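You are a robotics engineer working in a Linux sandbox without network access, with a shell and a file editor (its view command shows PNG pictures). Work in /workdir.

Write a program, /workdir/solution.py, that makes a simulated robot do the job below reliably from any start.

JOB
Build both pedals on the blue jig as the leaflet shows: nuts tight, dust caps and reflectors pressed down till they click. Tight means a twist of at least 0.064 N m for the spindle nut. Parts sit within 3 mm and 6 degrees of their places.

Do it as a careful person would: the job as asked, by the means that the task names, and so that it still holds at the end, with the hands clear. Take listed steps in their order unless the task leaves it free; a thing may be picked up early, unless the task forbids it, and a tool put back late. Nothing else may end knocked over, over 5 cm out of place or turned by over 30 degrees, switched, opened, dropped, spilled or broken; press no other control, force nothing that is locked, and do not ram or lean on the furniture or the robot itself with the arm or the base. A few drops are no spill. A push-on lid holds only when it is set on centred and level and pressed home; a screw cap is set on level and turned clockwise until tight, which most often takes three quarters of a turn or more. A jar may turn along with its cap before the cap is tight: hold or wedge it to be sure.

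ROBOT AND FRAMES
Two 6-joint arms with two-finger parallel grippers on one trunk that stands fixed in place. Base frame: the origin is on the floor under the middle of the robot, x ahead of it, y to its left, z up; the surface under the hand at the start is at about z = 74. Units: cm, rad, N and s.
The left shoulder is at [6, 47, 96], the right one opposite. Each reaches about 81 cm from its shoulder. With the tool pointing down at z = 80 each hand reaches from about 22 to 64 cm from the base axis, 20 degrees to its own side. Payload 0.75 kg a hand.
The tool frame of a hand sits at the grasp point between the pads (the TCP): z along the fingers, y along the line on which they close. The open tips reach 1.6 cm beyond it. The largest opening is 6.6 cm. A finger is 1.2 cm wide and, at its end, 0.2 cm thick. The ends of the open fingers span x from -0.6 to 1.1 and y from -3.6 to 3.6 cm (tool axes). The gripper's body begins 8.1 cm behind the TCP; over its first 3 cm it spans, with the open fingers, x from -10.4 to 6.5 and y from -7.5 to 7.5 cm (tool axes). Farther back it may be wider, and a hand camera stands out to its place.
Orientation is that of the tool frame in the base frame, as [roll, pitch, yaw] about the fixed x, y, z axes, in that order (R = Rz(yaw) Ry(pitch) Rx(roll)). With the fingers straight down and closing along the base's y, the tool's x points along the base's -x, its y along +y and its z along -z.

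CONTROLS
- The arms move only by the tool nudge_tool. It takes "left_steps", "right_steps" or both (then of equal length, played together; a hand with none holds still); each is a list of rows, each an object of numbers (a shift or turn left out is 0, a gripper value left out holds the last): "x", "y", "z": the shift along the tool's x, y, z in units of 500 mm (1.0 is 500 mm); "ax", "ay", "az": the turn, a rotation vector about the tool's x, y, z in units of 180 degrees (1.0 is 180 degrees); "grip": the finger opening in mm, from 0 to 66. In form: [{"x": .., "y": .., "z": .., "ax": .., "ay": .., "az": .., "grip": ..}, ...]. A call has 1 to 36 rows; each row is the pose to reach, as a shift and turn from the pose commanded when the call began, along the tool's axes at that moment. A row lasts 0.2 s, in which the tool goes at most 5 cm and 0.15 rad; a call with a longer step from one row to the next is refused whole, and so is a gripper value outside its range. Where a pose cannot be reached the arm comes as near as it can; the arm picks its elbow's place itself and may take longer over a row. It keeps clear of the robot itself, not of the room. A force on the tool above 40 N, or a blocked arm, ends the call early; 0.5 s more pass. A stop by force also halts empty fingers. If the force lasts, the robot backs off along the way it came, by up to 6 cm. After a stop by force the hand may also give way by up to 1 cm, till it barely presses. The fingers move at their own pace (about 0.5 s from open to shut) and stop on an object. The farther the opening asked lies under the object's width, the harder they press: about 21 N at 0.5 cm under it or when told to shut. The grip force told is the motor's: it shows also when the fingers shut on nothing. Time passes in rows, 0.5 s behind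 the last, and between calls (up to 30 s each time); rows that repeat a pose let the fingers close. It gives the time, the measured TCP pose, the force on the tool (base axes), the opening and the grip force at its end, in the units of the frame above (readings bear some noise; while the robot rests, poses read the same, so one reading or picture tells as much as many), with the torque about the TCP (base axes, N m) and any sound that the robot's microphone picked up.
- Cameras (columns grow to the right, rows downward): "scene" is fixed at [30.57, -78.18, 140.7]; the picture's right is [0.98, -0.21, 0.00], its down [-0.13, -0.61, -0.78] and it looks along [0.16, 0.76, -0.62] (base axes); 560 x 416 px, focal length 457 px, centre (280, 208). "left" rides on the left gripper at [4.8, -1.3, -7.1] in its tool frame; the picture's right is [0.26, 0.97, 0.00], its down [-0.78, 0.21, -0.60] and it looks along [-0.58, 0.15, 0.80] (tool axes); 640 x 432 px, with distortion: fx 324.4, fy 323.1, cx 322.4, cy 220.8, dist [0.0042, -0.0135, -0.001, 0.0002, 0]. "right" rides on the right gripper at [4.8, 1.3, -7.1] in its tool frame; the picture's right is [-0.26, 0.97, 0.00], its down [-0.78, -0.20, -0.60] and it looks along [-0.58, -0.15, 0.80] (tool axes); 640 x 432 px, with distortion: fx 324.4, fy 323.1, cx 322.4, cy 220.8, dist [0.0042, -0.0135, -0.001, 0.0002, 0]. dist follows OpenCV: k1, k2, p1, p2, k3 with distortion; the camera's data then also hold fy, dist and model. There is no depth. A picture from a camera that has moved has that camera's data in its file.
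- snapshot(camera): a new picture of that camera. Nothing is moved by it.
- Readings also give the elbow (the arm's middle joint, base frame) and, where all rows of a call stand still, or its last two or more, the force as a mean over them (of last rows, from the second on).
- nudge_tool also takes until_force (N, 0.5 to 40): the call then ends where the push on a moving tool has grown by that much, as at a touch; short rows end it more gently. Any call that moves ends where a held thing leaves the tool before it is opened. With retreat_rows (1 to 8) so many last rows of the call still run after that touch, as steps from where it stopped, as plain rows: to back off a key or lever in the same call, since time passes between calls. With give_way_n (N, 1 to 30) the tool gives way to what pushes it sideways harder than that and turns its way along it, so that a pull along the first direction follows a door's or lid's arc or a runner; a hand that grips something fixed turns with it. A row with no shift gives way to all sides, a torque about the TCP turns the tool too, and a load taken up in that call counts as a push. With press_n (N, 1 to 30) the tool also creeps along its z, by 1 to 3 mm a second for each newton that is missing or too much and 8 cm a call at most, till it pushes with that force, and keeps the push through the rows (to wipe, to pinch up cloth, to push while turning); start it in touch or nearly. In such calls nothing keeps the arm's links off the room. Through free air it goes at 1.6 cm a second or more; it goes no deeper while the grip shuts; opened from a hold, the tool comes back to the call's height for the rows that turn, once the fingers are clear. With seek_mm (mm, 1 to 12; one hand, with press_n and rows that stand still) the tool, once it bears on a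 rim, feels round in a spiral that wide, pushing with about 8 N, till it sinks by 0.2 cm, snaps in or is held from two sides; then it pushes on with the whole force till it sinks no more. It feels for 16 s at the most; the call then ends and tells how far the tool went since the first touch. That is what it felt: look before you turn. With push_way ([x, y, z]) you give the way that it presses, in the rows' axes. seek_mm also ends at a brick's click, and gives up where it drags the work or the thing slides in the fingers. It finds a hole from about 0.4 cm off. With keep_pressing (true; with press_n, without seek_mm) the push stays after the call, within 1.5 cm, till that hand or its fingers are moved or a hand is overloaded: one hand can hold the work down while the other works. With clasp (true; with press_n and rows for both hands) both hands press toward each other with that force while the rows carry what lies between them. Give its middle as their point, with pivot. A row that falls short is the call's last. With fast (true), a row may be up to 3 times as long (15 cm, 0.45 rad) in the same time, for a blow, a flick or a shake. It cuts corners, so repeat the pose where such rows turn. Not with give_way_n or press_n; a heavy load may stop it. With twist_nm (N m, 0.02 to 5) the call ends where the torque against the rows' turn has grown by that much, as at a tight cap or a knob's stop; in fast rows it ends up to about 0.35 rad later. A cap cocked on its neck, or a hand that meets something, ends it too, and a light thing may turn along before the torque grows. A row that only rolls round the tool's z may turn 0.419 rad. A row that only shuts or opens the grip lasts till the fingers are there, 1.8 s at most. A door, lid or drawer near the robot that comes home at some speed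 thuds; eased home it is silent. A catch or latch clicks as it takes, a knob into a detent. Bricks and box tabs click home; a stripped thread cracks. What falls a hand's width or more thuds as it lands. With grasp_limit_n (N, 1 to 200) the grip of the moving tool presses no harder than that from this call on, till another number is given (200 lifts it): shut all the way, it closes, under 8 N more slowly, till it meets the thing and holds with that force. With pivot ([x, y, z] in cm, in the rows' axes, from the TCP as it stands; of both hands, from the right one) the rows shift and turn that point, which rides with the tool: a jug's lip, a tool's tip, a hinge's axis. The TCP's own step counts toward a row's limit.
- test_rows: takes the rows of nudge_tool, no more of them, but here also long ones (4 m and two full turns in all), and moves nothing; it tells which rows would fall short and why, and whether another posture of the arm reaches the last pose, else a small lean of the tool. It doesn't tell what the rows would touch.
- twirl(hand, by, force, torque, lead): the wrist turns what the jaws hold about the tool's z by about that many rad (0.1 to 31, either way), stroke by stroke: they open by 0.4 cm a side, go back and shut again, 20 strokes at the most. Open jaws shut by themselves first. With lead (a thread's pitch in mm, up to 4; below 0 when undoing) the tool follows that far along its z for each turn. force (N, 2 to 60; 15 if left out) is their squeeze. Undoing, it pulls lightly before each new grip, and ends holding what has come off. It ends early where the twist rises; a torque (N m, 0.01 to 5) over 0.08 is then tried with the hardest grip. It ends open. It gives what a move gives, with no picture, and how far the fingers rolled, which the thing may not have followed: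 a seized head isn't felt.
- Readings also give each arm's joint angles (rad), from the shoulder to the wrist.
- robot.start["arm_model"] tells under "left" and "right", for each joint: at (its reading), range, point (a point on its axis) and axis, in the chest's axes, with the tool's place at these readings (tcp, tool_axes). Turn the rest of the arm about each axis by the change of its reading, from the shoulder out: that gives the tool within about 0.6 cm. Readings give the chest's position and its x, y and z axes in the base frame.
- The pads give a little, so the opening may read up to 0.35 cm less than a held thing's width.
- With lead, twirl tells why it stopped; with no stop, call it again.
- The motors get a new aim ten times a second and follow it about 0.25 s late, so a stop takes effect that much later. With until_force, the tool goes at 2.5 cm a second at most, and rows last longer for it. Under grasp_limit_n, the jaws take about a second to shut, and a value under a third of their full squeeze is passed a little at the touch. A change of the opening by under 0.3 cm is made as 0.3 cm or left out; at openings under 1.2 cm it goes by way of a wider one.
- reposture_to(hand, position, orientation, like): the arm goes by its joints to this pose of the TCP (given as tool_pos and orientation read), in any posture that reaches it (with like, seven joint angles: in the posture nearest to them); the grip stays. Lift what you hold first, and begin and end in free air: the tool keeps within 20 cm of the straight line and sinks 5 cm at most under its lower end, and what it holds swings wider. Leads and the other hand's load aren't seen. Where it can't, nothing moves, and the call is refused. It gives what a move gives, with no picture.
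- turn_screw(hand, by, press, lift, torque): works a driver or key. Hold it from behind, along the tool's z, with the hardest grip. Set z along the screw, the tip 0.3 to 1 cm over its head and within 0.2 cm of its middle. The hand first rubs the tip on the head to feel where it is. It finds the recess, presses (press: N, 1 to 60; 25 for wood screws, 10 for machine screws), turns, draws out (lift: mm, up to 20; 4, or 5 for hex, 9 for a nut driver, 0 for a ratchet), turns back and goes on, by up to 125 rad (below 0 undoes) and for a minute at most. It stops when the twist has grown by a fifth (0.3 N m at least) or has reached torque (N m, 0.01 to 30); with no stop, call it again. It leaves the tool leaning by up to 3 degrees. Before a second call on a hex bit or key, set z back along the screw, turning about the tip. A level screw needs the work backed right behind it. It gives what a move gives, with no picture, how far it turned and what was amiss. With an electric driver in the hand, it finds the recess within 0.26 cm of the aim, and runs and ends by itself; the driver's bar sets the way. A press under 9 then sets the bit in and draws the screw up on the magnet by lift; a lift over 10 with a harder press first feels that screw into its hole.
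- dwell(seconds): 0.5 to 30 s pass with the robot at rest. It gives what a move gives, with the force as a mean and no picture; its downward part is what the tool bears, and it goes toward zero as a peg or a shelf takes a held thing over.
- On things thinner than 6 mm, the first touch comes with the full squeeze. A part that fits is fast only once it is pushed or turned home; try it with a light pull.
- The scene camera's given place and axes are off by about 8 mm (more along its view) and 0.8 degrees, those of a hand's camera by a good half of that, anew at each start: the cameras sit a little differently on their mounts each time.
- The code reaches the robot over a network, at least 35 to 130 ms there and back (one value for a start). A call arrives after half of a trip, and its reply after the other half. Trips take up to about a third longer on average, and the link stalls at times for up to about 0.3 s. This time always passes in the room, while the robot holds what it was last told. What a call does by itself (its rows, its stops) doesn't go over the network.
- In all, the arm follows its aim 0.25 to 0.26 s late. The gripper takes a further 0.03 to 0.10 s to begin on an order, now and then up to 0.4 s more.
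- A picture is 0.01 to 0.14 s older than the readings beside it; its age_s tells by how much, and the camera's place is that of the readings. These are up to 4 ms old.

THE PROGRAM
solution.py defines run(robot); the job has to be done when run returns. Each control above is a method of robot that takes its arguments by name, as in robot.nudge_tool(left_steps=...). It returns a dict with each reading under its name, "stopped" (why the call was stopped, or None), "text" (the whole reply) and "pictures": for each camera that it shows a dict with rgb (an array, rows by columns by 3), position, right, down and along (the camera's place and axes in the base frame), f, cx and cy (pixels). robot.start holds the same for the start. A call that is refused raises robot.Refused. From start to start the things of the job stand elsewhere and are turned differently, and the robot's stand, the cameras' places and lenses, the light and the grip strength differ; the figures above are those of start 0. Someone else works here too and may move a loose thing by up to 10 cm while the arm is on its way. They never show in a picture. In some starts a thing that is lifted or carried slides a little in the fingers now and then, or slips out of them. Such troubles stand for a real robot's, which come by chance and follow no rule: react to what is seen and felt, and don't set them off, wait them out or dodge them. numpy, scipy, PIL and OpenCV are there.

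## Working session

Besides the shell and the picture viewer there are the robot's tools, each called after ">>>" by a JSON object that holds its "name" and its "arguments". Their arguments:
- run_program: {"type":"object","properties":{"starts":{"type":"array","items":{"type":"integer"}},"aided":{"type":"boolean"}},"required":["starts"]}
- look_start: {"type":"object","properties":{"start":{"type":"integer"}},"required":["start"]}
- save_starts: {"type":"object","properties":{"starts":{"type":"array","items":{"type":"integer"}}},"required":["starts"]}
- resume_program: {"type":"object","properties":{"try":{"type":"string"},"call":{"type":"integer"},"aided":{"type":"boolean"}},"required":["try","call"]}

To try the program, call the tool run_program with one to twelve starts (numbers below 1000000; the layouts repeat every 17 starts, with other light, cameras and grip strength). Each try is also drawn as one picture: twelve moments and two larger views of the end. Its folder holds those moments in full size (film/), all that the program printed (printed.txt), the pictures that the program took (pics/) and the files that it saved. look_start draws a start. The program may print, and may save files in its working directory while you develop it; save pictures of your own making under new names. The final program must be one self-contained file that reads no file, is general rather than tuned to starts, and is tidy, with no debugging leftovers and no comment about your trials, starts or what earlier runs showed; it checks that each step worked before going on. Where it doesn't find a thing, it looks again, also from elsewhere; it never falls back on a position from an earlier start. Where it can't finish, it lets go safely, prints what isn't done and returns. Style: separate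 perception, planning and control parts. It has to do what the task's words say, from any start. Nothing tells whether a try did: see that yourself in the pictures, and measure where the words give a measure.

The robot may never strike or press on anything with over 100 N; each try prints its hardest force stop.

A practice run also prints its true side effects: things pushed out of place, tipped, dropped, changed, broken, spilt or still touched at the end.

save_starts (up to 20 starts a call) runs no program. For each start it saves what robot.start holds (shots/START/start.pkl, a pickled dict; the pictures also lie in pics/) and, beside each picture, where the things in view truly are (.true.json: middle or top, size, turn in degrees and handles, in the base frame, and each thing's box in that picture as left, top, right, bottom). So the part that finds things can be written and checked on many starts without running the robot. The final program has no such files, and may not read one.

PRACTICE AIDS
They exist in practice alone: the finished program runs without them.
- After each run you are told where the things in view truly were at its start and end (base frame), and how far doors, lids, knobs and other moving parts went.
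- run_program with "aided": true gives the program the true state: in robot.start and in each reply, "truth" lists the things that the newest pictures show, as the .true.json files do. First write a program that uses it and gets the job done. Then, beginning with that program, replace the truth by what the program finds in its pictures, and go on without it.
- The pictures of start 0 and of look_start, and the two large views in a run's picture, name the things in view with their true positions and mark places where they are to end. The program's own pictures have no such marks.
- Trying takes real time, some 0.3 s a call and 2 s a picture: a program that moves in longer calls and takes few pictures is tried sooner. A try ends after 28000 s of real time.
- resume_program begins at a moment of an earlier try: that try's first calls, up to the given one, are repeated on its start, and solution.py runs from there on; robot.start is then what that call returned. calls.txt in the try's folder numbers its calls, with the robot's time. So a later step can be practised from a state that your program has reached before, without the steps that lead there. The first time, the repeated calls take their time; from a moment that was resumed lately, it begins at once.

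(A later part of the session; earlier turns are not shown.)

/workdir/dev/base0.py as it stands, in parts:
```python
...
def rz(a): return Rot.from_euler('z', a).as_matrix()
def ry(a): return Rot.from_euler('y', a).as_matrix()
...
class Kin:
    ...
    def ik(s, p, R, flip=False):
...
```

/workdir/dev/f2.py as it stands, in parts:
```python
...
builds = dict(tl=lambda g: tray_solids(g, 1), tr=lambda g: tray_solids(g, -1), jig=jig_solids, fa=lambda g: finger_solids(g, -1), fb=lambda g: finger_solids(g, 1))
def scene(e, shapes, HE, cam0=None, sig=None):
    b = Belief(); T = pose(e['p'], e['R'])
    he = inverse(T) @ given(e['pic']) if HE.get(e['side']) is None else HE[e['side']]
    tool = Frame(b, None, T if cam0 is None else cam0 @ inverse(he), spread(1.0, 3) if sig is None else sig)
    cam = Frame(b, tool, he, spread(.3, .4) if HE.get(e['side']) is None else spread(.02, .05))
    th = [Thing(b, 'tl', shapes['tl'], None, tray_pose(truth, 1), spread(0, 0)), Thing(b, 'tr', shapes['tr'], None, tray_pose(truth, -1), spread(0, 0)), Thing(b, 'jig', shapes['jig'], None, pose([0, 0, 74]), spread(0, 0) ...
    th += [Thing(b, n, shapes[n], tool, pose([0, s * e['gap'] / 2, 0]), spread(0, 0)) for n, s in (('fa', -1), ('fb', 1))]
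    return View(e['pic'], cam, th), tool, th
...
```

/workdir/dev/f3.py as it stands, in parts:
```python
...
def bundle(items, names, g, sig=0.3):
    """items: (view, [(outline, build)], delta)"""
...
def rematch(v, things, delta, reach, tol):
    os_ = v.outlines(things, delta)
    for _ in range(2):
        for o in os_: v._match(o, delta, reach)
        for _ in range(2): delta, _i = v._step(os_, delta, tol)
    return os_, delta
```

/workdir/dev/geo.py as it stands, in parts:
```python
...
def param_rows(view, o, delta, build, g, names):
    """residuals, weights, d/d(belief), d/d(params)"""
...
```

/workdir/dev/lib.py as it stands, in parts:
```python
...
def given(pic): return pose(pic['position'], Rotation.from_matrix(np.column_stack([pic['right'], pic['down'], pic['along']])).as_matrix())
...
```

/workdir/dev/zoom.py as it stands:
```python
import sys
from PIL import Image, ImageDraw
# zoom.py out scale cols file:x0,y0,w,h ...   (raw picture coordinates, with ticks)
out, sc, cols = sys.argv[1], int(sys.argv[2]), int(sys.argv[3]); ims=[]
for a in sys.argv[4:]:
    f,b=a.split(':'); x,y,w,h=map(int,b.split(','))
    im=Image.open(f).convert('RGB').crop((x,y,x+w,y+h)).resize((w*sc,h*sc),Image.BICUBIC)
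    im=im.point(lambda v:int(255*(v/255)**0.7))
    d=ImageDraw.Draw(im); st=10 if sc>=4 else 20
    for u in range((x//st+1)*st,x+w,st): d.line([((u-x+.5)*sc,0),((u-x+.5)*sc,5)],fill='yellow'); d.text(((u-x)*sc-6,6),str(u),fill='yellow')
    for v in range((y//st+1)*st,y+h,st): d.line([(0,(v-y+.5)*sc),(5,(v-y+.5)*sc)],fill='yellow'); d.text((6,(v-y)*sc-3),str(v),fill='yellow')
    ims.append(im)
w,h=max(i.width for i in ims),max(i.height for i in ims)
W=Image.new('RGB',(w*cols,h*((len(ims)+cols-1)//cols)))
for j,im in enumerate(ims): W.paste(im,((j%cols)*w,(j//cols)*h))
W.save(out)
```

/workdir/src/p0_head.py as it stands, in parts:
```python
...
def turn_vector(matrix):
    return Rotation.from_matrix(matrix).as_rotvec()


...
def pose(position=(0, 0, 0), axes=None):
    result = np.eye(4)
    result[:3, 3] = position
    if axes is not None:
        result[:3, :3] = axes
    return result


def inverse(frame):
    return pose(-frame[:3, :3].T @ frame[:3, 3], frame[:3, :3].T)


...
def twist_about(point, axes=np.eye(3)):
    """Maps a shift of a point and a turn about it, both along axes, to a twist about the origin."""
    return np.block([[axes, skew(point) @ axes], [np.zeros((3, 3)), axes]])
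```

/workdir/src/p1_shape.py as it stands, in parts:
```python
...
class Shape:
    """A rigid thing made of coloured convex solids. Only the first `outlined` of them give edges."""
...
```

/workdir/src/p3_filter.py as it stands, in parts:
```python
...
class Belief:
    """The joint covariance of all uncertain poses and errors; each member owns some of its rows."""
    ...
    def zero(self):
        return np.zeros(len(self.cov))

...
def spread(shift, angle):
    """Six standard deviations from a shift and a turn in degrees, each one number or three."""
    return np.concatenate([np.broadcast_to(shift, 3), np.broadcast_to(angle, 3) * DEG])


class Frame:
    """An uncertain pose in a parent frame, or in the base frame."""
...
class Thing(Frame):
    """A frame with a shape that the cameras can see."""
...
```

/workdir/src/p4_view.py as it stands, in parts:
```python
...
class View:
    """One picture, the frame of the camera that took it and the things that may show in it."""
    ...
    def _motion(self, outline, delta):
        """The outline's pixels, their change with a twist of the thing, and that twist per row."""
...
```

```bash
cd /workdir; cat > dev/f7.py <<'E'
exec(open('/workdir/dev/lib.py').read())
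exec(open('/workdir/dev/base0.py').read().split('LOG = []')[0].split('def tool_R')[1].split('\n',1)[1])
E = pickle.load(open('tmp/kin009.pkl', 'rb'))
def screws(k, q):
    s = k.s; A = rz(s * q[0]); B = A @ ry(q[1] + q[2]); el = k.sh + A @ ry(q[1]) @ [5.955, 0, 30]; w = el + B @ [0, 0, 30]
    C = B @ rz(s * q[3]); R = C @ ry(q[4]) @ rz(s * q[5])
    return [(k.sh, s * EZ), (k.sh, A[:, 1]), (el, A[:, 1]), (w, s * B[:, 2]), (w, C[:, 1]), (w, s * R[:, 2])], el, w, R
for sd in ('left', 'right'):
    k = Kin(sd); rows = []
    for e in E:
        if e['side'] != sd: continue
        q = k.ik(e['p'], e['R']); sc, el, w, R = screws(k, q); p = e['p']
        J = np.array([np.r_[np.cross(a, p - o), a] for o, a in sc]).T
        masses = [(.9, (k.sh + el) / 2 , 1), (.9, (el + w) / 2, 2), (.9, w + 8 * R[:, 2] - 0 * R[:, 0], 5)]
        tau = np.array([sum(np.cross(c - o, [0, 0, -m * 9.81]) @ a / 100 for m, c, j in masses if j >= i) for i, (o, a) in enumerate(sc)])
        y = np.r_[e['true'][:3, 3] - p, turn_vector(e['true'][:3, :3] @ e['R'].T)]
        TT = np.kron(np.eye(2), e['R'])
        cov = np.linalg.inv(e['info'] + 1e-3 * np.eye(6)) + np.diag(spread(.01, .03) ** 2)
        rows.append((y, J, tau, TT, np.linalg.cholesky(np.linalg.inv(cov)).T, q, twist_about(k.sh - p)))
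    for label, f in (('offsets', lambda J, t, T, B: J), ('off+tool', lambda J, t, T, B: np.c_[J, T]), ('off+flex+tool', lambda J, t, T, B: np.c_[J, (J * t)[:, 1:5], T]), ('off+flex+tool+base', lambda J, t, T, B: np.c_[J, (J * t)[:, 1:5], T, B])):
        A = np.vstack([W @ f(J, t, T, B) for y, J, t, T, W, q, B in rows]); b = np.concatenate([W @ y for y, J, t, T, W, q, B in rows])
        n = A.shape[1]; pr = np.r_[np.full(6, 3 * DEG), np.full(4 if n > 12 else 0, .02), spread(.3, .5), spread(.3, .5)][:n]
        H = A.T @ A + np.diag(pr ** -2.); x = np.linalg.solve(H, A.T @ b)
        res = np.array([y - f(J, t, T, B) @ x for y, J, t, T, W, q, B in rows])
        print(sd, label, 'chi', np.sqrt(np.mean((A @ x - b) ** 2)).round(2), 'rms', res[:, :3].std(0).round(3), (res[:, 3:].std(0) / DEG).round(2)); print('    ', (x[:6] / DEG).round(2), x[6:].round(4))
        if label == 'off+flex+tool':
            print('    sd', np.sqrt(np.diag(np.linalg.inv(H))).round(4))
            for r, row in zip(res, rows): print('       ', r[:3].round(2), (np.linalg.solve(row[1], r) / DEG).round(2), row[2].round(2))
E
python dev/f7.py
```

```text
left offsets chi 3.26 rms [0.136 0.073 0.089] [0.21 0.29 0.08]
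     [ 0.28 -0.53  0.72  0.11 -1.13  2.73] []
left off+tool chi 2.33 rms [0.191 0.08  0.121] [0.2  0.35 0.08]
     [ 0.22 -0.12  0.3   0.15 -1.01  2.54] [-0.068  0.039 -0.23   0.002  0.001 -0.001]
left off+flex+tool chi 2.09 rms [0.16  0.081 0.115] [0.19 0.28 0.08]
     [ 0.24 -0.9   0.69  0.12 -1.08  2.54] [ 0.001 -0.     0.004  0.    -0.066  0.068 -0.043  0.003  0.001 -0.001]
    sd [0.    0.002 0.001 0.    0.001 0.009 0.    0.    0.002 0.002 0.01  0.01  0.028 0.    0.    0.009]
        [-0.01 -0.11 -0.01] [ 0.28  0.1  -0.07 -0.43  0.08  0.47] [ 0.    5.52  4.22  0.16  0.3  -0.  ]
        [-0.02 -0.01 -0.  ] [ 0.1  -0.01  0.04 -0.26  0.04  0.26] [ 0.    6.69  4.07  0.16  0.29 -0.  ]
        [-0.05  0.03 -0.02] [ 0.04 -0.13  0.33 -0.43 -0.31  0.42] [0.   6.98 3.8  0.17 0.24 0.  ]
        [-0.01  0.06 -0.05] [-0.11 -0.03  0.24 -0.41 -0.39  0.36] [ 0.    6.62  3.21  0.15  0.13 -0.  ]
        [ 0.01 -0.05 -0.03] [ 0.15  0.04  0.22 -1.57 -0.24  1.47] [0.   6.98 3.05 0.14 0.1  0.  ]
        [-0.02  0.   -0.04] [ 0.05  0.01  0.16 -0.5  -0.14  0.53] [0.   7.65 3.25 0.18 0.1  0.  ]
        [-0.03  0.01 -0.04] [ 0.05 -0.    0.21 -0.61 -0.19  0.61] [0.   7.67 3.26 0.18 0.11 0.  ]
        [-0.05  0.02 -0.06] [ 0.13 -0.03  0.4  -1.28 -0.3   1.33] [ 0.    7.68  3.26  0.18  0.11 -0.  ]
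        [-0.03 -0.    0.02] [ 0.03 -0.02 -0.01  0.02  0.08  0.01] [0.   7.68 3.94 0.21 0.21 0.  ]
        [-0.17  0.15  0.  ] [-0.01 -0.67  1.26 -0.22 -0.58  0.34] [0.   9.81 4.26 0.22 0.27 0.  ]
        [-0.   -0.01  0.06] [-0.02 -0.01 -0.13  0.14  0.15 -0.11] [ 0.    9.16  4.27  0.12  0.34 -0.  ]
        [ 0.03 -0.    0.06] [-0.05  0.06 -0.27  0.28  0.31 -0.3 ] [ 0.    9.17  4.11  0.12  0.35 -0.  ]
        [-0.05 -0.03  0.01] [ 0.13 -0.02  0.05 -0.48  0.05  0.42] [ 0.    9.32  3.88  0.11  0.33 -0.  ]
        [ 0.   -0.06 -0.04] [ 0.11  0.21 -0.39 -0.27  0.4   0.22] [ 0.    9.56  3.85  0.08  0.31 -0.  ]
        [-0.04  0.04  0.05] [-0.02 -0.25  0.39 -0.06 -0.26  0.28] [ 0.    9.5   4.03  0.35  0.12 -0.  ]
        [-0.04 -0.14 -0.01] [ 0.2   0.21 -0.34 -0.2   0.18  0.22] [ 0.    9.07  4.08  0.07  0.14 -0.  ]
        [-0.02  0.21 -0.31] [-0.31 -0.59  1.72  0.55 -1.74 -0.35] [0.   7.89 4.26 0.   0.33 0.  ]
        [-0.25  0.05 -0.11] [ 0.16 -0.77  1.4  -0.22 -1.12  0.2 ] [ 0.    7.13  4.03  0.    0.1  -0.  ]
        [-0.05 -0.   -0.08] [ 0.13 -0.19  0.49 -0.11 -0.72  0.18] [ 0.    5.33  3.8  -0.11  0.23 -0.  ]
        [-0.21 -0.09 -0.09] [ 0.42 -0.46  0.9  -0.53 -0.74  0.9 ] [ 0.    7.11  3.98  0.06  0.09 -0.  ]
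        [-0.12 -0.17 -0.08] [ 0.48 -0.14  0.38 -0.58 -0.45  0.75] [0.   6.16 4.07 0.   0.22 0.  ]
        [-0.02  0.01 -0.  ] [ 0.04 -0.12  0.21 -0.08 -0.27  0.04] [ 0.    6.7   4.09 -0.15  0.3  -0.  ]
        [-0.76 -0.02 -0.47] [ 0.91 -2.    2.92 -0.59 -2.11  0.93] [ 0.    3.75  4.07 -0.    0.11  0.  ]
left off+flex+tool+base chi 1.55 rms [0.125 0.055 0.115] [0.15 0.25 0.07]
     [ 0.01  0.19 -0.34  0.13 -1.03  2.36] [ 0.     0.001 -0.002 -0.002  0.031  0.023 -0.094  0.001 -0.002 -0.001 -0.513 -0.016 -0.029  0.001 -0.002 -0.   ]
right offsets chi 2.77 rms [0.145 0.065 0.13 ] [0.14 0.23 0.1 ]
     [ 0.67  0.66 -0.75 -2.39  0.76 -5.16] []
right off+tool chi 2.48 rms [0.118 0.081 0.113] [0.15 0.22 0.11]
     [ 0.69  0.58 -0.58 -2.4   0.63 -5.01] [ 0.088 -0.025  0.019 -0.003 -0.002 -0.002]
right off+flex+tool chi 2.47 rms [0.12  0.079 0.113] [0.15 0.22 0.11]
     [ 0.68  0.64 -0.62 -2.38  0.61 -5.02] [-0.     0.    -0.001  0.001  0.087 -0.025  0.006 -0.002 -0.002 -0.002]
    sd [0.    0.001 0.001 0.    0.001 0.009 0.    0.    0.002 0.002 0.009 0.01  0.027 0.    0.    0.009]
        [-0.11  0.11 -0.11] [ 0.34 -0.06  0.35 -0.52 -0.28  0.66] [ 0.    5.94  4.23  0.16  0.3  -0.  ]
        [-0.18  0.14 -0.02] [ 0.43 -0.21  0.47 -0.84 -0.31  0.91] [0.   7.03 4.11 0.15 0.3  0.  ]
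        [-0.18  0.1   0.01] [ 0.43 -0.2   0.46 -1.18 -0.15  1.29] [ 0.    7.37  3.85  0.17  0.25 -0.  ]
        [-0.12  0.04  0.09] [ 0.2  -0.23  0.27 -0.6   0.03  0.73] [0.   6.95 3.26 0.15 0.14 0.  ]
        [-0.09  0.06  0.07] [ 0.36 -0.07  0.07 -1.08  0.44  1.1 ] [0.   7.33 3.17 0.14 0.13 0.  ]
        [-0.03  0.06  0.04] [ 0.37  0.13 -0.18 -1.11  0.67  1.07] [0.   8.05 3.39 0.18 0.14 0.  ]
        [-0.03  0.03  0.01] [ 0.26  0.06  0.02 -1.08  0.27  1.01] [ 0.    8.06  3.39  0.18  0.14 -0.  ]
        [-0.03  0.02 -0.  ] [ 0.26  0.02  0.17 -1.37  0.1   1.29] [ 0.    8.06  3.4   0.18  0.14 -0.  ]
        [-0.14  0.1  -0.01] [ 0.33 -0.05  0.2  -0.66  0.03  0.65] [ 0.    8.1   4.    0.21  0.22 -0.  ]
        [-0.04  0.15  0.06] [ 0.21  0.37 -0.8  -0.22  0.6   0.09] [ 0.   10.2   4.28  0.22  0.28  0.  ]
        [ 0.02  0.07 -0.01] [ 0.02  0.18 -0.33  0.08  0.17 -0.18] [0.   9.71 4.3  0.13 0.34 0.  ]
        [0.02 0.07 0.  ] [ 0.09  0.25 -0.51 -0.12  0.47 -0.02] [0.   9.65 4.2  0.12 0.35 0.  ]
        [0.04 0.05 0.01] [ 0.09  0.29 -0.68 -0.11  0.75 -0.12] [ 0.    9.79  4.01  0.11  0.34 -0.  ]
        [0.1  0.1  0.09] [ 0.06  0.33 -0.88 -0.12  0.73  0.01] [ 0.   10.06  4.01  0.08  0.32  0.  ]
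        [ 0.04  0.08 -0.13] [ 0.08  0.43 -0.5  -0.25  0.25  0.12] [ 0.   10.07  4.16  0.36  0.17 -0.  ]
        [-0.02  0.05 -0.04] [ 0.12  0.09 -0.08 -0.22  0.01  0.15] [ 0.    9.65  4.12  0.07  0.14 -0.  ]
        [ 0.02  0.03 -0.09] [ 0.02  0.13 -0.06 -0.06 -0.02  0.07] [ 0.    8.46  4.29  0.    0.33 -0.  ]
        [-0.05  0.27  0.03] [ 0.56  0.24 -0.44 -0.63  0.31  0.8 ] [ 0.    7.54  4.04 -0.    0.1  -0.  ]
        [-0.08  0.18  0.04] [ 0.61 -0.04 -0.1  -1.08 -0.08  1.36] [ 0.    5.78  3.82 -0.11  0.23 -0.  ]
        [0.01 0.23 0.08] [ 0.47  0.38 -0.72 -0.59  0.59  0.68] [ 0.    7.49  4.01  0.06  0.09 -0.  ]
        [-0.04  0.18  0.03] [ 0.37  0.2  -0.37 -0.42  0.35  0.62] [0.   6.58 4.09 0.   0.22 0.  ]
        [-0.08  0.13  0.01] [ 0.29 -0.09  0.09 -0.41 -0.18  0.5 ] [ 0.    7.06  4.13 -0.16  0.31 -0.  ]
        [-0.52  0.33 -0.47] [ 1.43 -1.06  1.99 -0.86 -1.65  1.99] [ 0.    3.76  4.07 -0.    0.11 -0.  ]
right off+flex+tool+base chi 1.33 rms [0.094 0.041 0.1  ] [0.13 0.21 0.09]
     [ 0.65  0.42 -0.18 -2.31  0.63 -4.95] [ 0.     0.    -0.    -0.001  0.049  0.009 -0.081  0.    -0.002 -0.002  0.151  0.284 -0.074 -0.004 -0.006  0.   ]
```

```bash
cd /workdir; cat > dev/f8.py <<'E'
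exec(open('/workdir/dev/f3.py').read())
exec(open('/workdir/dev/f7.py').read().split("for sd in ('left'")[0].split('\n',1)[1])
names = 'u0 u1 v0 v1 pu pv pr pz r_seal r_out r_wash b_in1 b_in2 b_in3 b_out1 b_out2 b_out3 h_wash r_nut pl_x pl_y pl_z bl_x bl_y bl_z so so2 so_y sc_x sc_y sc_r jx jy rf_x rf_y rf_t rf_h'.split()
shapes = {k: Shape(*f(G)) for k, f in builds.items()}
HE = {}
for sd in ('left', 'right'):
    gr = [e for k, e in enumerate(S) if e['side'] == sd and k % 23 in (2, 5, 6, 7, 8, 12)]
    b = Belief(); e = gr[0]; cam = Frame(b, None, inverse(pose(e['p'], e['R'])) @ given(e['pic']), spread(.4, .4))
    for e in gr:
        v = View(e['pic'], cam, [Thing(b, n, shapes[n], None, pose([0, s * e['gap'] / 2, 0]), spread(0, 0)) for n, s in (('fa', -1), ('fb', 1))]); v.fit(v.things)
    HE[sd] = cam.pose; print({k: e['pic'][k] for k in ('f', 'fy', 'cx', 'cy', 'dist')})
data = []
for e, e0 in zip(S, E):
    v, tool, th = scene(e, shapes, HE, cam0=e0['true'] @ HE[e['side']])
    os_, delta = rematch(v, th[:3], v.belief.zero(), 3, 1)
    R_, A_, J_, I_, T_, W_ = [], [], [], [], [], []
    for o in os_:
        r, A, J = param_rows(v, o, delta, builds[o.thing.name], G, names); px = v._motion(o, delta)[0]; x = (px - v.centre) / v.focal; r2 = np.sum(x * x, 1)
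        n = o.normals; nx = np.sum(n * x, 1)
        I_.append(np.c_[nx * 324, (n[:, 0] * x[:, 0] - n[:, 1] * x[:, 1]) * 324, n, nx * r2 * 324, nx * r2 * r2 * 324]); R_.append(r + A @ delta); A_.append(A[:, :6]); J_.append(J); T_.append(A[:, 12:30])
        W_.append(o.strengths * np.where(o.creases, .4, 1) / (1 + r ** 2) ** 2 / 1.0 ** 2)
    k = Kin(e['side']); q = k.ik(e['p'], e['R']); sc, el, w, R = screws(k, q); p = e['p']
    Jq = np.array([np.r_[np.cross(a, p - o), a] for o, a in sc]).T
    masses = [(.9, (k.sh + el) / 2 , 1), (.9, (el + w) / 2, 2), (.9, w + 8 * R[:, 2] - 0 * R[:, 0], 5)]
    tau = np.array([sum(np.cross(c - o, [0, 0, -m * 9.81]) @ a / 100 for m, c, j in masses if j >= i) for i, (o, a) in enumerate(sc)])
    y = np.r_[tool.local[:3, 3] - p, turn_vector(tool.local[:3, :3] @ e['R'].T)]
    data.append((e['side'], *map(np.concatenate, (R_, A_, J_, I_, T_, W_)), y, np.c_[Jq, (Jq * tau)[:, 1:5], np.kron(np.eye(2), e['R']), twist_about(k.sh - p)]))
pickle.dump((data, names), open('tmp/b.pkl', 'wb'))
E
python dev/f8.py; cat > dev/f9.py <<'E'
exec(open('/workdir/dev/lib.py').read())
data, names = pickle.load(open('tmp/b.pkl', 'rb'))
def solve(label, flex=0, base=0, intr=(0, 0, 0, 0, 0, 0), nu=spread(.02, .05), show=False):
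    arm = np.r_[np.full(6, 3 * DEG), np.full(4, flex), spread(.2, .5), spread(.3, .5) * base, intr] + 1e-9
    pr = np.r_[arm, arm, np.tile(spread([.04, .04, .03], [0, 0, .15]), 2), spread(0, [0, 0, .3]), np.full(len(names), .1)] + 1e-9
    H = np.diag(pr ** -2.); b = np.zeros(len(pr)); c = 0; keep = []
    for sd, r, A, J, I, T, w, y, K in data:
        M = np.zeros((len(r), len(pr))); o = 28 * (sd == 'right'); M[:, o:o + 22] = A @ K; M[:, o + 22:o + 28] = I; M[:, 56:74] = T; M[:, 74:] = J
        r = r + A @ y; C = np.linalg.inv(A.T @ (A * w[:, None]) + np.diag(nu ** -2.)); AM = A.T @ (M * w[:, None]); Ar = A.T @ (w * r)
        H += M.T @ (M * w[:, None]) - AM.T @ C @ AM; b += M.T @ (w * r) - AM.T @ C @ Ar; c += r @ (w * r) - Ar @ C @ Ar; keep.append((C, AM, Ar))
    x = np.linalg.solve(H, b); nus = np.array([C @ (Ar - AM @ x) for C, AM, Ar in keep])
    print(label, 'cost', (c - x @ b).round(1), 'nu', nus[:, :3].std(0).round(3), (nus[:, 3:].std(0) / DEG).round(3))
    for o in (0, 28): print('   ', (x[o:o + 6] / DEG).round(2), 'flex', (x[o + 6:o + 10] * 1e3).round(1), 'tool', x[o + 10:o + 13].round(2), (x[o + 13:o + 16] / DEG).round(2), 'base', x[o + 16:o + 19].round(2), (x[o + 19:o + 22] / DEG).round(2), 'in', (x[o + 22:o + 28] * [100, 100, 1, 1, 100, 100]).round(2))
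    if show: print(x[56:74].round(3), dict(zip(names, x[74:].round(3).tolist())))
solve('free', nu=spread(1, 3)); solve('free+intr', nu=spread(1, 3), intr=(.02, .01, 3, 3, .02, .02))
solve('off'); solve('flex', .02); solve('flex base', .02, 1); solve('intr', 0, 0, (.02, .01, 3, 3, .02, .02)); solve('flex intr', .02, 0, (.02, .01, 3, 3, .02, .02), show=True); solve('all', .02, 1, (.02, .01, 3, 3, .02, .02))
E
python dev/f9.py
```

```text
{'f': 324.4, 'fy': 323.1, 'cx': 322.4, 'cy': 220.8, 'dist': array([ 0.004, -0.013, -0.001,  0.   ,  0.   ])}
{'f': 324.4, 'fy': 323.1, 'cx': 322.4, 'cy': 220.8, 'dist': array([ 0.004, -0.013, -0.001,  0.   ,  0.   ])}
free cost 2142.7 nu [0.151 0.078 0.1  ] [0.197 0.289 0.11 ]
    [ 0.28 -0.71  0.93  0.11 -1.15  2.53] flex [ 0.  0.  0. -0.] tool [0.01 0.01 0.01] [ 0.05 -0.   -0.07] base [-0.  0. -0.] [ 0. -0. -0.] in [ 0.  0. -0. -0. -0. -0.]
    [ 0.9   0.48 -0.44 -2.78  0.64 -4.42] flex [ 0. -0. -0. -0.] tool [0.05 0.03 0.03] [-0.07 -0.05 -0.12] base [ 0.  0. -0.] [-0. -0.  0.] in [ 0. -0. -0.  0. -0. -0.]
free+intr cost 2106.5 nu [0.155 0.08  0.096] [0.205 0.311 0.108]
    [ 0.28 -0.73  0.93  0.13 -1.14  2.51] flex [ 0.  0.  0. -0.] tool [0.01 0.   0.01] [ 0.04 -0.01 -0.07] base [-0.  0. -0.] [ 0. -0. -0.] in [ 0.11  0.03 -0.2   0.21 -0.27  0.12]
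    [ 0.92  0.42 -0.41 -2.77  0.67 -4.41] flex [ 0. -0. -0. -0.] tool [0.06 0.03 0.02] [-0.06 -0.09 -0.12] base [ 0.  0. -0.] [-0. -0.  0.] in [ 0.24 -0.02 -0.31  0.88 -0.38  0.17]
off cost 3154.9 nu [0.027 0.025 0.026] [0.061 0.05  0.055]
    [ 0.33 -0.07  0.06  0.09 -1.09  2.5 ] flex [ 0.  0. -0.  0.] tool [ 0.02  0.02 -0.05] [ 0.1  -0.1  -0.07] base [-0.  0. -0.] [ 0. -0. -0.] in [-0.  0. -0. -0. -0. -0.]
    [ 0.44  0.46 -0.49 -2.49  0.7  -5.01] flex [ 0. -0.  0. -0.] tool [0.06 0.01 0.05] [-0.06 -0.1  -0.14] base [0. 0. 0.] [-0. -0.  0.] in [ 0. -0.  0.  0. -0. -0.]
flex cost 3052.9 nu [0.029 0.025 0.025] [0.058 0.05  0.058]
    [ 0.35 -0.98  0.75  0.05 -1.17  2.56] flex [ 1.  -1.   5.8  4.5] tool [0.01 0.05 0.11] [ 0.16 -0.07 -0.07] base [-0. -0. -0.] [ 0. -0. -0.] in [-0.  0. -0. -0. -0. -0.]
    [ 0.53  0.18 -0.13 -2.53  0.71 -4.99] flex [ 0.3 -1.   6.   1.2] tool [0.06 0.01 0.11] [-0.07 -0.09 -0.14] base [0. 0. 0.] [-0. -0.  0.] in [ 0. -0.  0.  0. -0. -0.]
flex base cost 2642.0 nu [0.022 0.018 0.019] [0.047 0.043 0.053]
    [-0.   -0.39 -0.06  0.1  -0.99  2.36] flex [ 0.4 -0.2 -4.1 -1.3] tool [ 0.07  0.02 -0.12] [ 0.05 -0.17 -0.07] base [-0.52  0.   -0.27] [0.11 0.01 0.  ] in [-0.  0. -0. -0. -0. -0.]
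    [ 0.62 -0.32  0.1  -2.35  0.73 -4.95] flex [ 0.3 -0.4 -1.3 -3.2] tool [ 0.06  0.02 -0.12] [ 0.01 -0.12 -0.14] base [ 0.17  0.32 -0.31] [-0.41 -0.13  0.02] in [ 0. -0. -0.  0. -0. -0.]
intr cost 3075.9 nu [0.027 0.026 0.026] [0.059 0.051 0.053]
    [ 0.31 -0.12  0.14  0.08 -1.09  2.53] flex [0. 0. 0. 0.] tool [0.   0.01 0.03] [ 0.15 -0.01 -0.07] base [-0.  0. -0.] [ 0. -0. -0.] in [-0.27  0.   -0.27 -1.02 -0.15  0.07]
    [ 0.48  0.49 -0.52 -2.5   0.7  -5.04] flex [ 0. -0.  0. -0.] tool [0.06 0.05 0.03] [-0.09 -0.17 -0.14] base [ 0.  0. -0.] [-0. -0.  0.] in [ 0.13 -0.01  0.62  0.33 -0.42  0.18]
flex intr cost 2988.8 nu [0.028 0.025 0.025] [0.057 0.049 0.056]
    [ 0.33 -0.91  0.61  0.05 -1.17  2.56] flex [ 0.8 -0.3  5.5  2.6] tool [-0.02  0.03  0.15] [ 0.2  -0.02 -0.07] base [-0. -0. -0.] [ 0.  0. -0.] in [-0.24  0.03 -0.38 -0.62 -0.12  0.05]
    [ 0.55  0.15 -0.1  -2.54  0.7  -5.02] flex [ 0.3 -1.3  6.6  2.2] tool [0.07 0.04 0.09] [-0.1  -0.16 -0.14] base [ 0.  0. -0.] [-0. -0.  0.] in [ 0.23  0.    0.57  0.45 -0.4   0.18]
[ 0.163 -0.111 -0.004  0.     0.    -0.001  0.071 -0.272 -0.028  0.     0.    -0.001  0.    -0.     0.     0.     0.    -0.001] {'u0': -0.01, 'u1': 0.034, 'v0': -0.024, 'v1': 0.004, 'pu': 0.02, 'pv': -0.002, 'pr': 0.007, 'pz': -0.022, 'r_seal': 0.002, 'r_out': 0.001, 'r_wash': -0.001, 'b_in1': 0.0, 'b_in2': 0.0, 'b_in3': 0.0, 'b_out1': 0.001, 'b_out2': 0.0, 'b_out3': 0.001, 'h_wash': -0.002, 'r_nut': 0.002, 'pl_x': 0.013, 'pl_y': 0.055, 'pl_z': -0.029, 'bl_x': 0.007, 'bl_y': 0.053, 'bl_z': -0.011, 'so': 0.002, 'so2': 0.012, 'so_y': 0.031, 'sc_x': 0.008, 'sc_y': 0.048, 'sc_r': 0.002, 'jx': 0.113, 'jy': -0.116, 'rf_x': -0.001, 'rf_y': 0.002, 'rf_t': 0.035, 'rf_h': 0.04}
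all cost 2586.1 nu [0.022 0.018 0.019] [0.045 0.04  0.053]
    [-0.   -0.53 -0.09  0.1  -0.98  2.34] flex [ 0.4  0.  -4.8 -1.9] tool [ 0.04  0.   -0.12] [ 0.06 -0.19 -0.07] base [-0.49 -0.   -0.29] [0.14 0.1  0.  ] in [-0.06  0.05 -0.4   0.1  -0.17  0.05]
    [ 0.61 -0.5   0.14 -2.33  0.79 -4.96] flex [ 0.4 -0.6 -4.5 -5.4] tool [ 0.06 -0.   -0.22] [ 0.06 -0.27 -0.14] base [ 0.18  0.33 -0.44] [-0.48 -0.1   0.02] in [ 0.15 -0.   -0.27  1.01 -0.45  0.23]
```

```bash
cd /workdir
cat > dev/k1.py <<'E'
exec(open('/workdir/dev/f7.py').read().split("for sd in ('left'")[0])
for run in sorted(glob.glob('runs/00[4-9]*/log.pkl')):
  L = pickle.load(open(run, 'rb'))
  for sd in ('left', 'right'):
    k = Kin(sd); rows = []; prev = None
    for e in L:
        if e.get('side') != sd or e.get('cp') is None or sd + '_tool_pos' not in e: continue
        p = np.array(e[sd + '_tool_pos']); R = Rotation.from_euler('xyz', e[sd + '_orientation']).as_matrix()
        q = k.ik(p, R); qc = k.ik(e['cp'], e['cR'])
        if q is None or qc is None or np.abs(q - qc).max() > .1: continue
        sc, el, w, R = screws(k, q); J = np.array([np.r_[np.cross(a, p - o) / 100, a] for o, a in sc]).T
        tau = J.T @ np.r_[e[sd + '_ft_force'], e[sd + '_torque']]
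        masses = [(.9, (k.sh + el) / 2 , 1), (.9, (el + w) / 2, 2), (.9, w + 8 * R[:, 2], 5)]
        g = np.array([sum(np.cross(c - o, [0, 0, -m * 9.81]) @ a / 100 for m, c, j in masses if j >= i) for i, (o, a) in enumerate(sc)])
        rows.append(np.r_[qc - q, tau, g, q - prev if prev is not None else np.zeros(6)]); prev = q
    if len(rows) < 15: continue
    M = np.array(rows); print(run, sd, len(M))
    for j in range(6):
        A = np.c_[M[:, j], M[:, 12 + j] if j in (1, 2, 4) else 0 * M[:, 0], np.ones(len(M))]; x = np.linalg.lstsq(A, M[:, 6 + j], rcond=None)[0]
        s = f'  j{j} tau = {x[0]:.1f} e + {x[1]:.3f} g + {x[2]:.2f}; res {np.std(A @ x - M[:, 6 + j]):.3f} of {np.std(M[:, 6 + j]):.3f}'
        for d in (-1, 1):
            m = M[:, 18 + j] * d > .02
            if m.sum() > 3: s += f' | dir {d} n {m.sum()} e {M[m, j].mean() * 1e3:.1f}+-{M[m, j].std() * 1e3:.1f} tau {M[m, 6 + j].mean():.2f}+-{M[m, 6 + j].std():.2f}'
        print(s)
    if '009' in run and sd == 'left':
        for r in M: print(np.c_[r[:6] * 1e3, r[6:12] * 100, r[18:] * 1e3][[1, 2, 4]].round(0).ravel(), r[13:15].round(1))
E
python dev/k1.py
```

```text
runs/004_start7/log.pkl left 32
  j0 tau = -0.8 e + 0.000 g + -0.10; res 0.305 of 0.305 | dir -1 n 9 e -1.3+-3.2 tau -0.26+-0.36 | dir 1 n 7 e 2.9+-4.6 tau -0.11+-0.37
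  j1 tau = -9.4 e + 0.087 g + -0.77; res 0.613 of 0.634 | dir -1 n 10 e -26.9+-11.6 tau 0.01+-0.62 | dir 1 n 13 e -6.4+-8.0 tau 0.03+-0.66
  j2 tau = -68.2 e + -0.382 g + 0.79; res 0.696 of 1.243 | dir -1 n 13 e -24.3+-12.6 tau 1.17+-0.79 | dir 1 n 13 e 4.4+-5.4 tau -1.17+-0.42
  j3 tau = -1.1 e + 0.000 g + -0.00; res 0.060 of 0.061 | dir -1 n 5 e 9.9+-22.6 tau -0.01+-0.04 | dir 1 n 5 e 4.3+-0.7 tau -0.00+-0.05
  j4 tau = 49.6 e + 0.964 g + -0.15; res 0.763 of 0.885 | dir -1 n 14 e -4.4+-7.4 tau -0.19+-0.83 | dir 1 n 11 e 7.3+-5.2 tau 0.31+-0.95
  j5 tau = 0.6 e + 0.000 g + 0.00; res 0.019 of 0.020 | dir -1 n 6 e -6.2+-4.5 tau 0.00+-0.02 | dir 1 n 5 e -11.6+-21.2 tau 0.01+-0.03
runs/005_start7/log.pkl left 70
  j0 tau = -21.5 e + 0.000 g + 0.03; res 0.251 of 0.258
  j1 tau = -48.0 e + 0.164 g + -2.25; res 0.508 of 0.884
  j2 tau = -64.7 e + -1.377 g + 5.42; res 0.629 of 0.774
  j3 tau = -3.1 e + 0.000 g + 0.01; res 0.066 of 0.067
  j4 tau = -3.8 e + -1.060 g + 0.38; res 0.441 of 0.448
  j5 tau = -0.3 e + 0.000 g + 0.00; res 0.031 of 0.031
runs/006_start7/log.pkl left 72
  j0 tau = -17.6 e + 0.000 g + 0.02; res 0.255 of 0.258
  j1 tau = -25.3 e + 0.178 g + -1.67; res 0.350 of 0.356
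  j2 tau = -100.3 e + -6.373 g + 23.95; res 0.599 of 0.740
  j3 tau = 3.9 e + 0.000 g + 0.01; res 0.093 of 0.093
  j4 tau = -65.2 e + 7.464 g + -0.66; res 0.338 of 0.426
  j5 tau = -2.5 e + 0.000 g + -0.00; res 0.024 of 0.025
runs/007_start7/log.pkl left 192
  j0 tau = -7.6 e + 0.000 g + -0.00; res 0.302 of 0.302
  j1 tau = 46.7 e + -0.067 g + 1.18; res 0.432 of 0.457
  j2 tau = -54.7 e + 1.357 g + -5.91; res 0.634 of 0.788
  j3 tau = -0.4 e + 0.000 g + -0.01; res 0.066 of 0.066
  j4 tau = -13.2 e + 5.659 g + -2.05; res 0.374 of 0.425
  j5 tau = -2.5 e + 0.000 g + -0.00; res 0.027 of 0.030
runs/008_start7/log.pkl left 142
  j0 tau = 86.8 e + 0.000 g + 0.01; res 0.291 of 0.294
  j1 tau = -60.3 e + 0.180 g + -2.50; res 0.417 of 0.473
  j2 tau = -88.8 e + 2.456 g + -10.88; res 0.502 of 0.665
  j3 tau = -4.6 e + 0.000 g + 0.00; res 0.063 of 0.064
  j4 tau = 16.9 e + 2.327 g + -0.73; res 0.340 of 0.355
  j5 tau = 1.2 e + 0.000 g + 0.00; res 0.021 of 0.021
runs/009_start7/log.pkl left 23
  j0 tau = 20.4 e + 0.000 g + -0.03; res 0.366 of 0.374 | dir -1 n 9 e -3.2+-2.1 tau -0.02+-0.44 | dir 1 n 7 e 1.0+-3.1 tau -0.10+-0.31
  j1 tau = -25.2 e + 0.089 g + -1.10; res 0.567 of 0.658 | dir -1 n 9 e -29.9+-5.6 tau 0.37+-0.61 | dir 1 n 11 e -7.1+-3.5 tau -0.16+-0.61
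  j2 tau = -115.4 e + -0.391 g + 0.71; res 0.691 of 1.273 | dir -1 n 9 e -15.6+-5.5 tau 1.30+-0.39 | dir 1 n 10 e 1.6+-3.3 tau -1.27+-0.37
  j3 tau = 5.3 e + 0.000 g + 0.05; res 0.090 of 0.096 | dir -1 n 9 e -5.1+-4.5 tau 0.08+-0.11 | dir 1 n 10 e 3.4+-5.4 tau 0.03+-0.07
  j4 tau = 31.7 e + -0.846 g + 0.22; res 0.742 of 0.779 | dir -1 n 11 e -7.4+-4.8 tau -0.32+-0.72 | dir 1 n 9 e 2.8+-2.8 tau 0.25+-0.79
  j5 tau = 1.0 e + 0.000 g + 0.01; res 0.034 of 0.034 | dir -1 n 7 e -2.5+-3.9 tau -0.01+-0.01 | dir 1 n 12 e 4.5+-6.6 tau 0.02+-0.04
[ -23.  -58.    0.   -4. -170.    0.   -1.  -80.    0.] [5.5 4.2]
[  -7.   49.  205.  -15.  186.  -68.   -8.  109. -132.] [6.7 4.1]
[  -9.  -88.   94.    0.  -94.   68.   -1.  -24. -126.] [7.  3.8]
[   0.  -42.   38.   -0.  -63.  214.   -4.  -16. -203.] [6.6 3.2]
[ -9.  18.  91. -13. 111. -39.  -6.  50. -21.] [7. 3.]
[  -5.   41.   88.  -17.  140. -167.    2.   59.   97.] [7.6 3.3]
[ -8. -73.   3.  -9.  39.  -8.  -6.  39.   8.] [7.7 3.3]
[-10. -43.   1.  -6.  71.  -2.  -7.  52.   2.] [7.7 3.3]
[ -33.  121. -127.  -13.   93. -203.   -1.   18.  290.] [7.7 3.9]
[ -15.   54.  378.   -4.  173. -686.   -1.  142.  248.] [9.8 4.3]
[ -36.   31. -155.    8. -159.  246.  -15. -136. -187.] [9.2 4.3]
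[  -8. -115.   38.    2. -116.  131.   -4.  -45. -195.] [9.2 4.1]
[  -9.  -83.   90.   -0.  -76.   57.    0.  -27. -140.] [9.3 3.9]
[ -6.  40.  72. -23. 172. -84.   7. 103.  82.] [9.6 3.8]
[-33. 139. -64. -25.  97. -70.   6.  21. 260.] [9.5 4. ]
[ -33.   95. -114.  -16.   69. -114.    3.   13.  386.] [9.1 4.1]
[ -36.   -9. -264.    6. -185.  277.  -14. -129. -298.] [7.9 4.3]
[ -29.  -33.  -88.   -3. -153.  117.    4. -103.  304.] [7.1 4. ]
[ -23.  -19. -250.    1. -138.  552.   -9.  -70. -507.] [5.3 3.8]
[  -5.   21.  254.  -15.  123. -513.   -0.   75.  485.] [7.1 4. ]
[ -28.   -2. -169.    3. -153.  211.   -8.  -96. -231.] [6.2 4.1]
[  -6.  -66.   84.   -3.   -3.    2.  -11.   27. -250.] [6.7 4.1]
[ -19.   14. -445.   -1. -128.  195.    5. -102.  571.] [3.8 4.1]
runs/009_start7/log.pkl right 23
  j0 tau = -21.1 e + 0.000 g + -0.07; res 0.235 of 0.241 | dir -1 n 8 e -2.0+-3.2 tau -0.10+-0.17 | dir 1 n 5 e -2.4+-1.6 tau -0.23+-0.22
  j1 tau = -12.9 e + 0.039 g + -0.46; res 0.580 of 0.608 | dir -1 n 9 e -31.2+-7.0 tau 0.35+-0.47 | dir 1 n 10 e -7.3+-4.7 tau -0.10+-0.57
  j2 tau = -106.2 e + -0.873 g + 2.51; res 0.446 of 1.145 | dir -1 n 9 e -18.0+-3.6 tau 1.10+-0.42 | dir 1 n 10 e 0.8+-4.1 tau -1.18+-0.33
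  j3 tau = -8.7 e + 0.000 g + 0.02; res 0.081 of 0.091 | dir -1 n 9 e -3.1+-3.8 tau 0.01+-0.09 | dir 1 n 10 e 1.5+-4.7 tau 0.01+-0.06
  j4 tau = 54.6 e + -0.515 g + 0.02; res 0.665 of 0.757 | dir -1 n 11 e -3.2+-4.8 tau -0.37+-0.65 | dir 1 n 9 e 5.6+-5.0 tau 0.23+-0.80
  j5 tau = -1.1 e + 0.000 g + 0.00; res 0.031 of 0.031 | dir -1 n 7 e -4.9+-4.3 tau 0.00+-0.02 | dir 1 n 12 e 2.1+-5.0 tau -0.01+-0.03
```

```bash
cd /workdir; P=runs/004_start7/pics; python - <<'E'
from PIL import Image
for n in ('047','050','053','041','031','034','037'):
    Image.open(f'/workdir/runs/004_start7/pics/{n}_left.png').rotate(180).save(f'/workdir/tmp/r{n}.png')
E
python dev/zoom.py tmp/a.png 4 2 tmp/r047.png:235,130,210,175 tmp/r053.png:235,110,200,255 tmp/r041.png:190,260,225,115 tmp/r031.png:270,220,110,200
```

```text
(no output)
```

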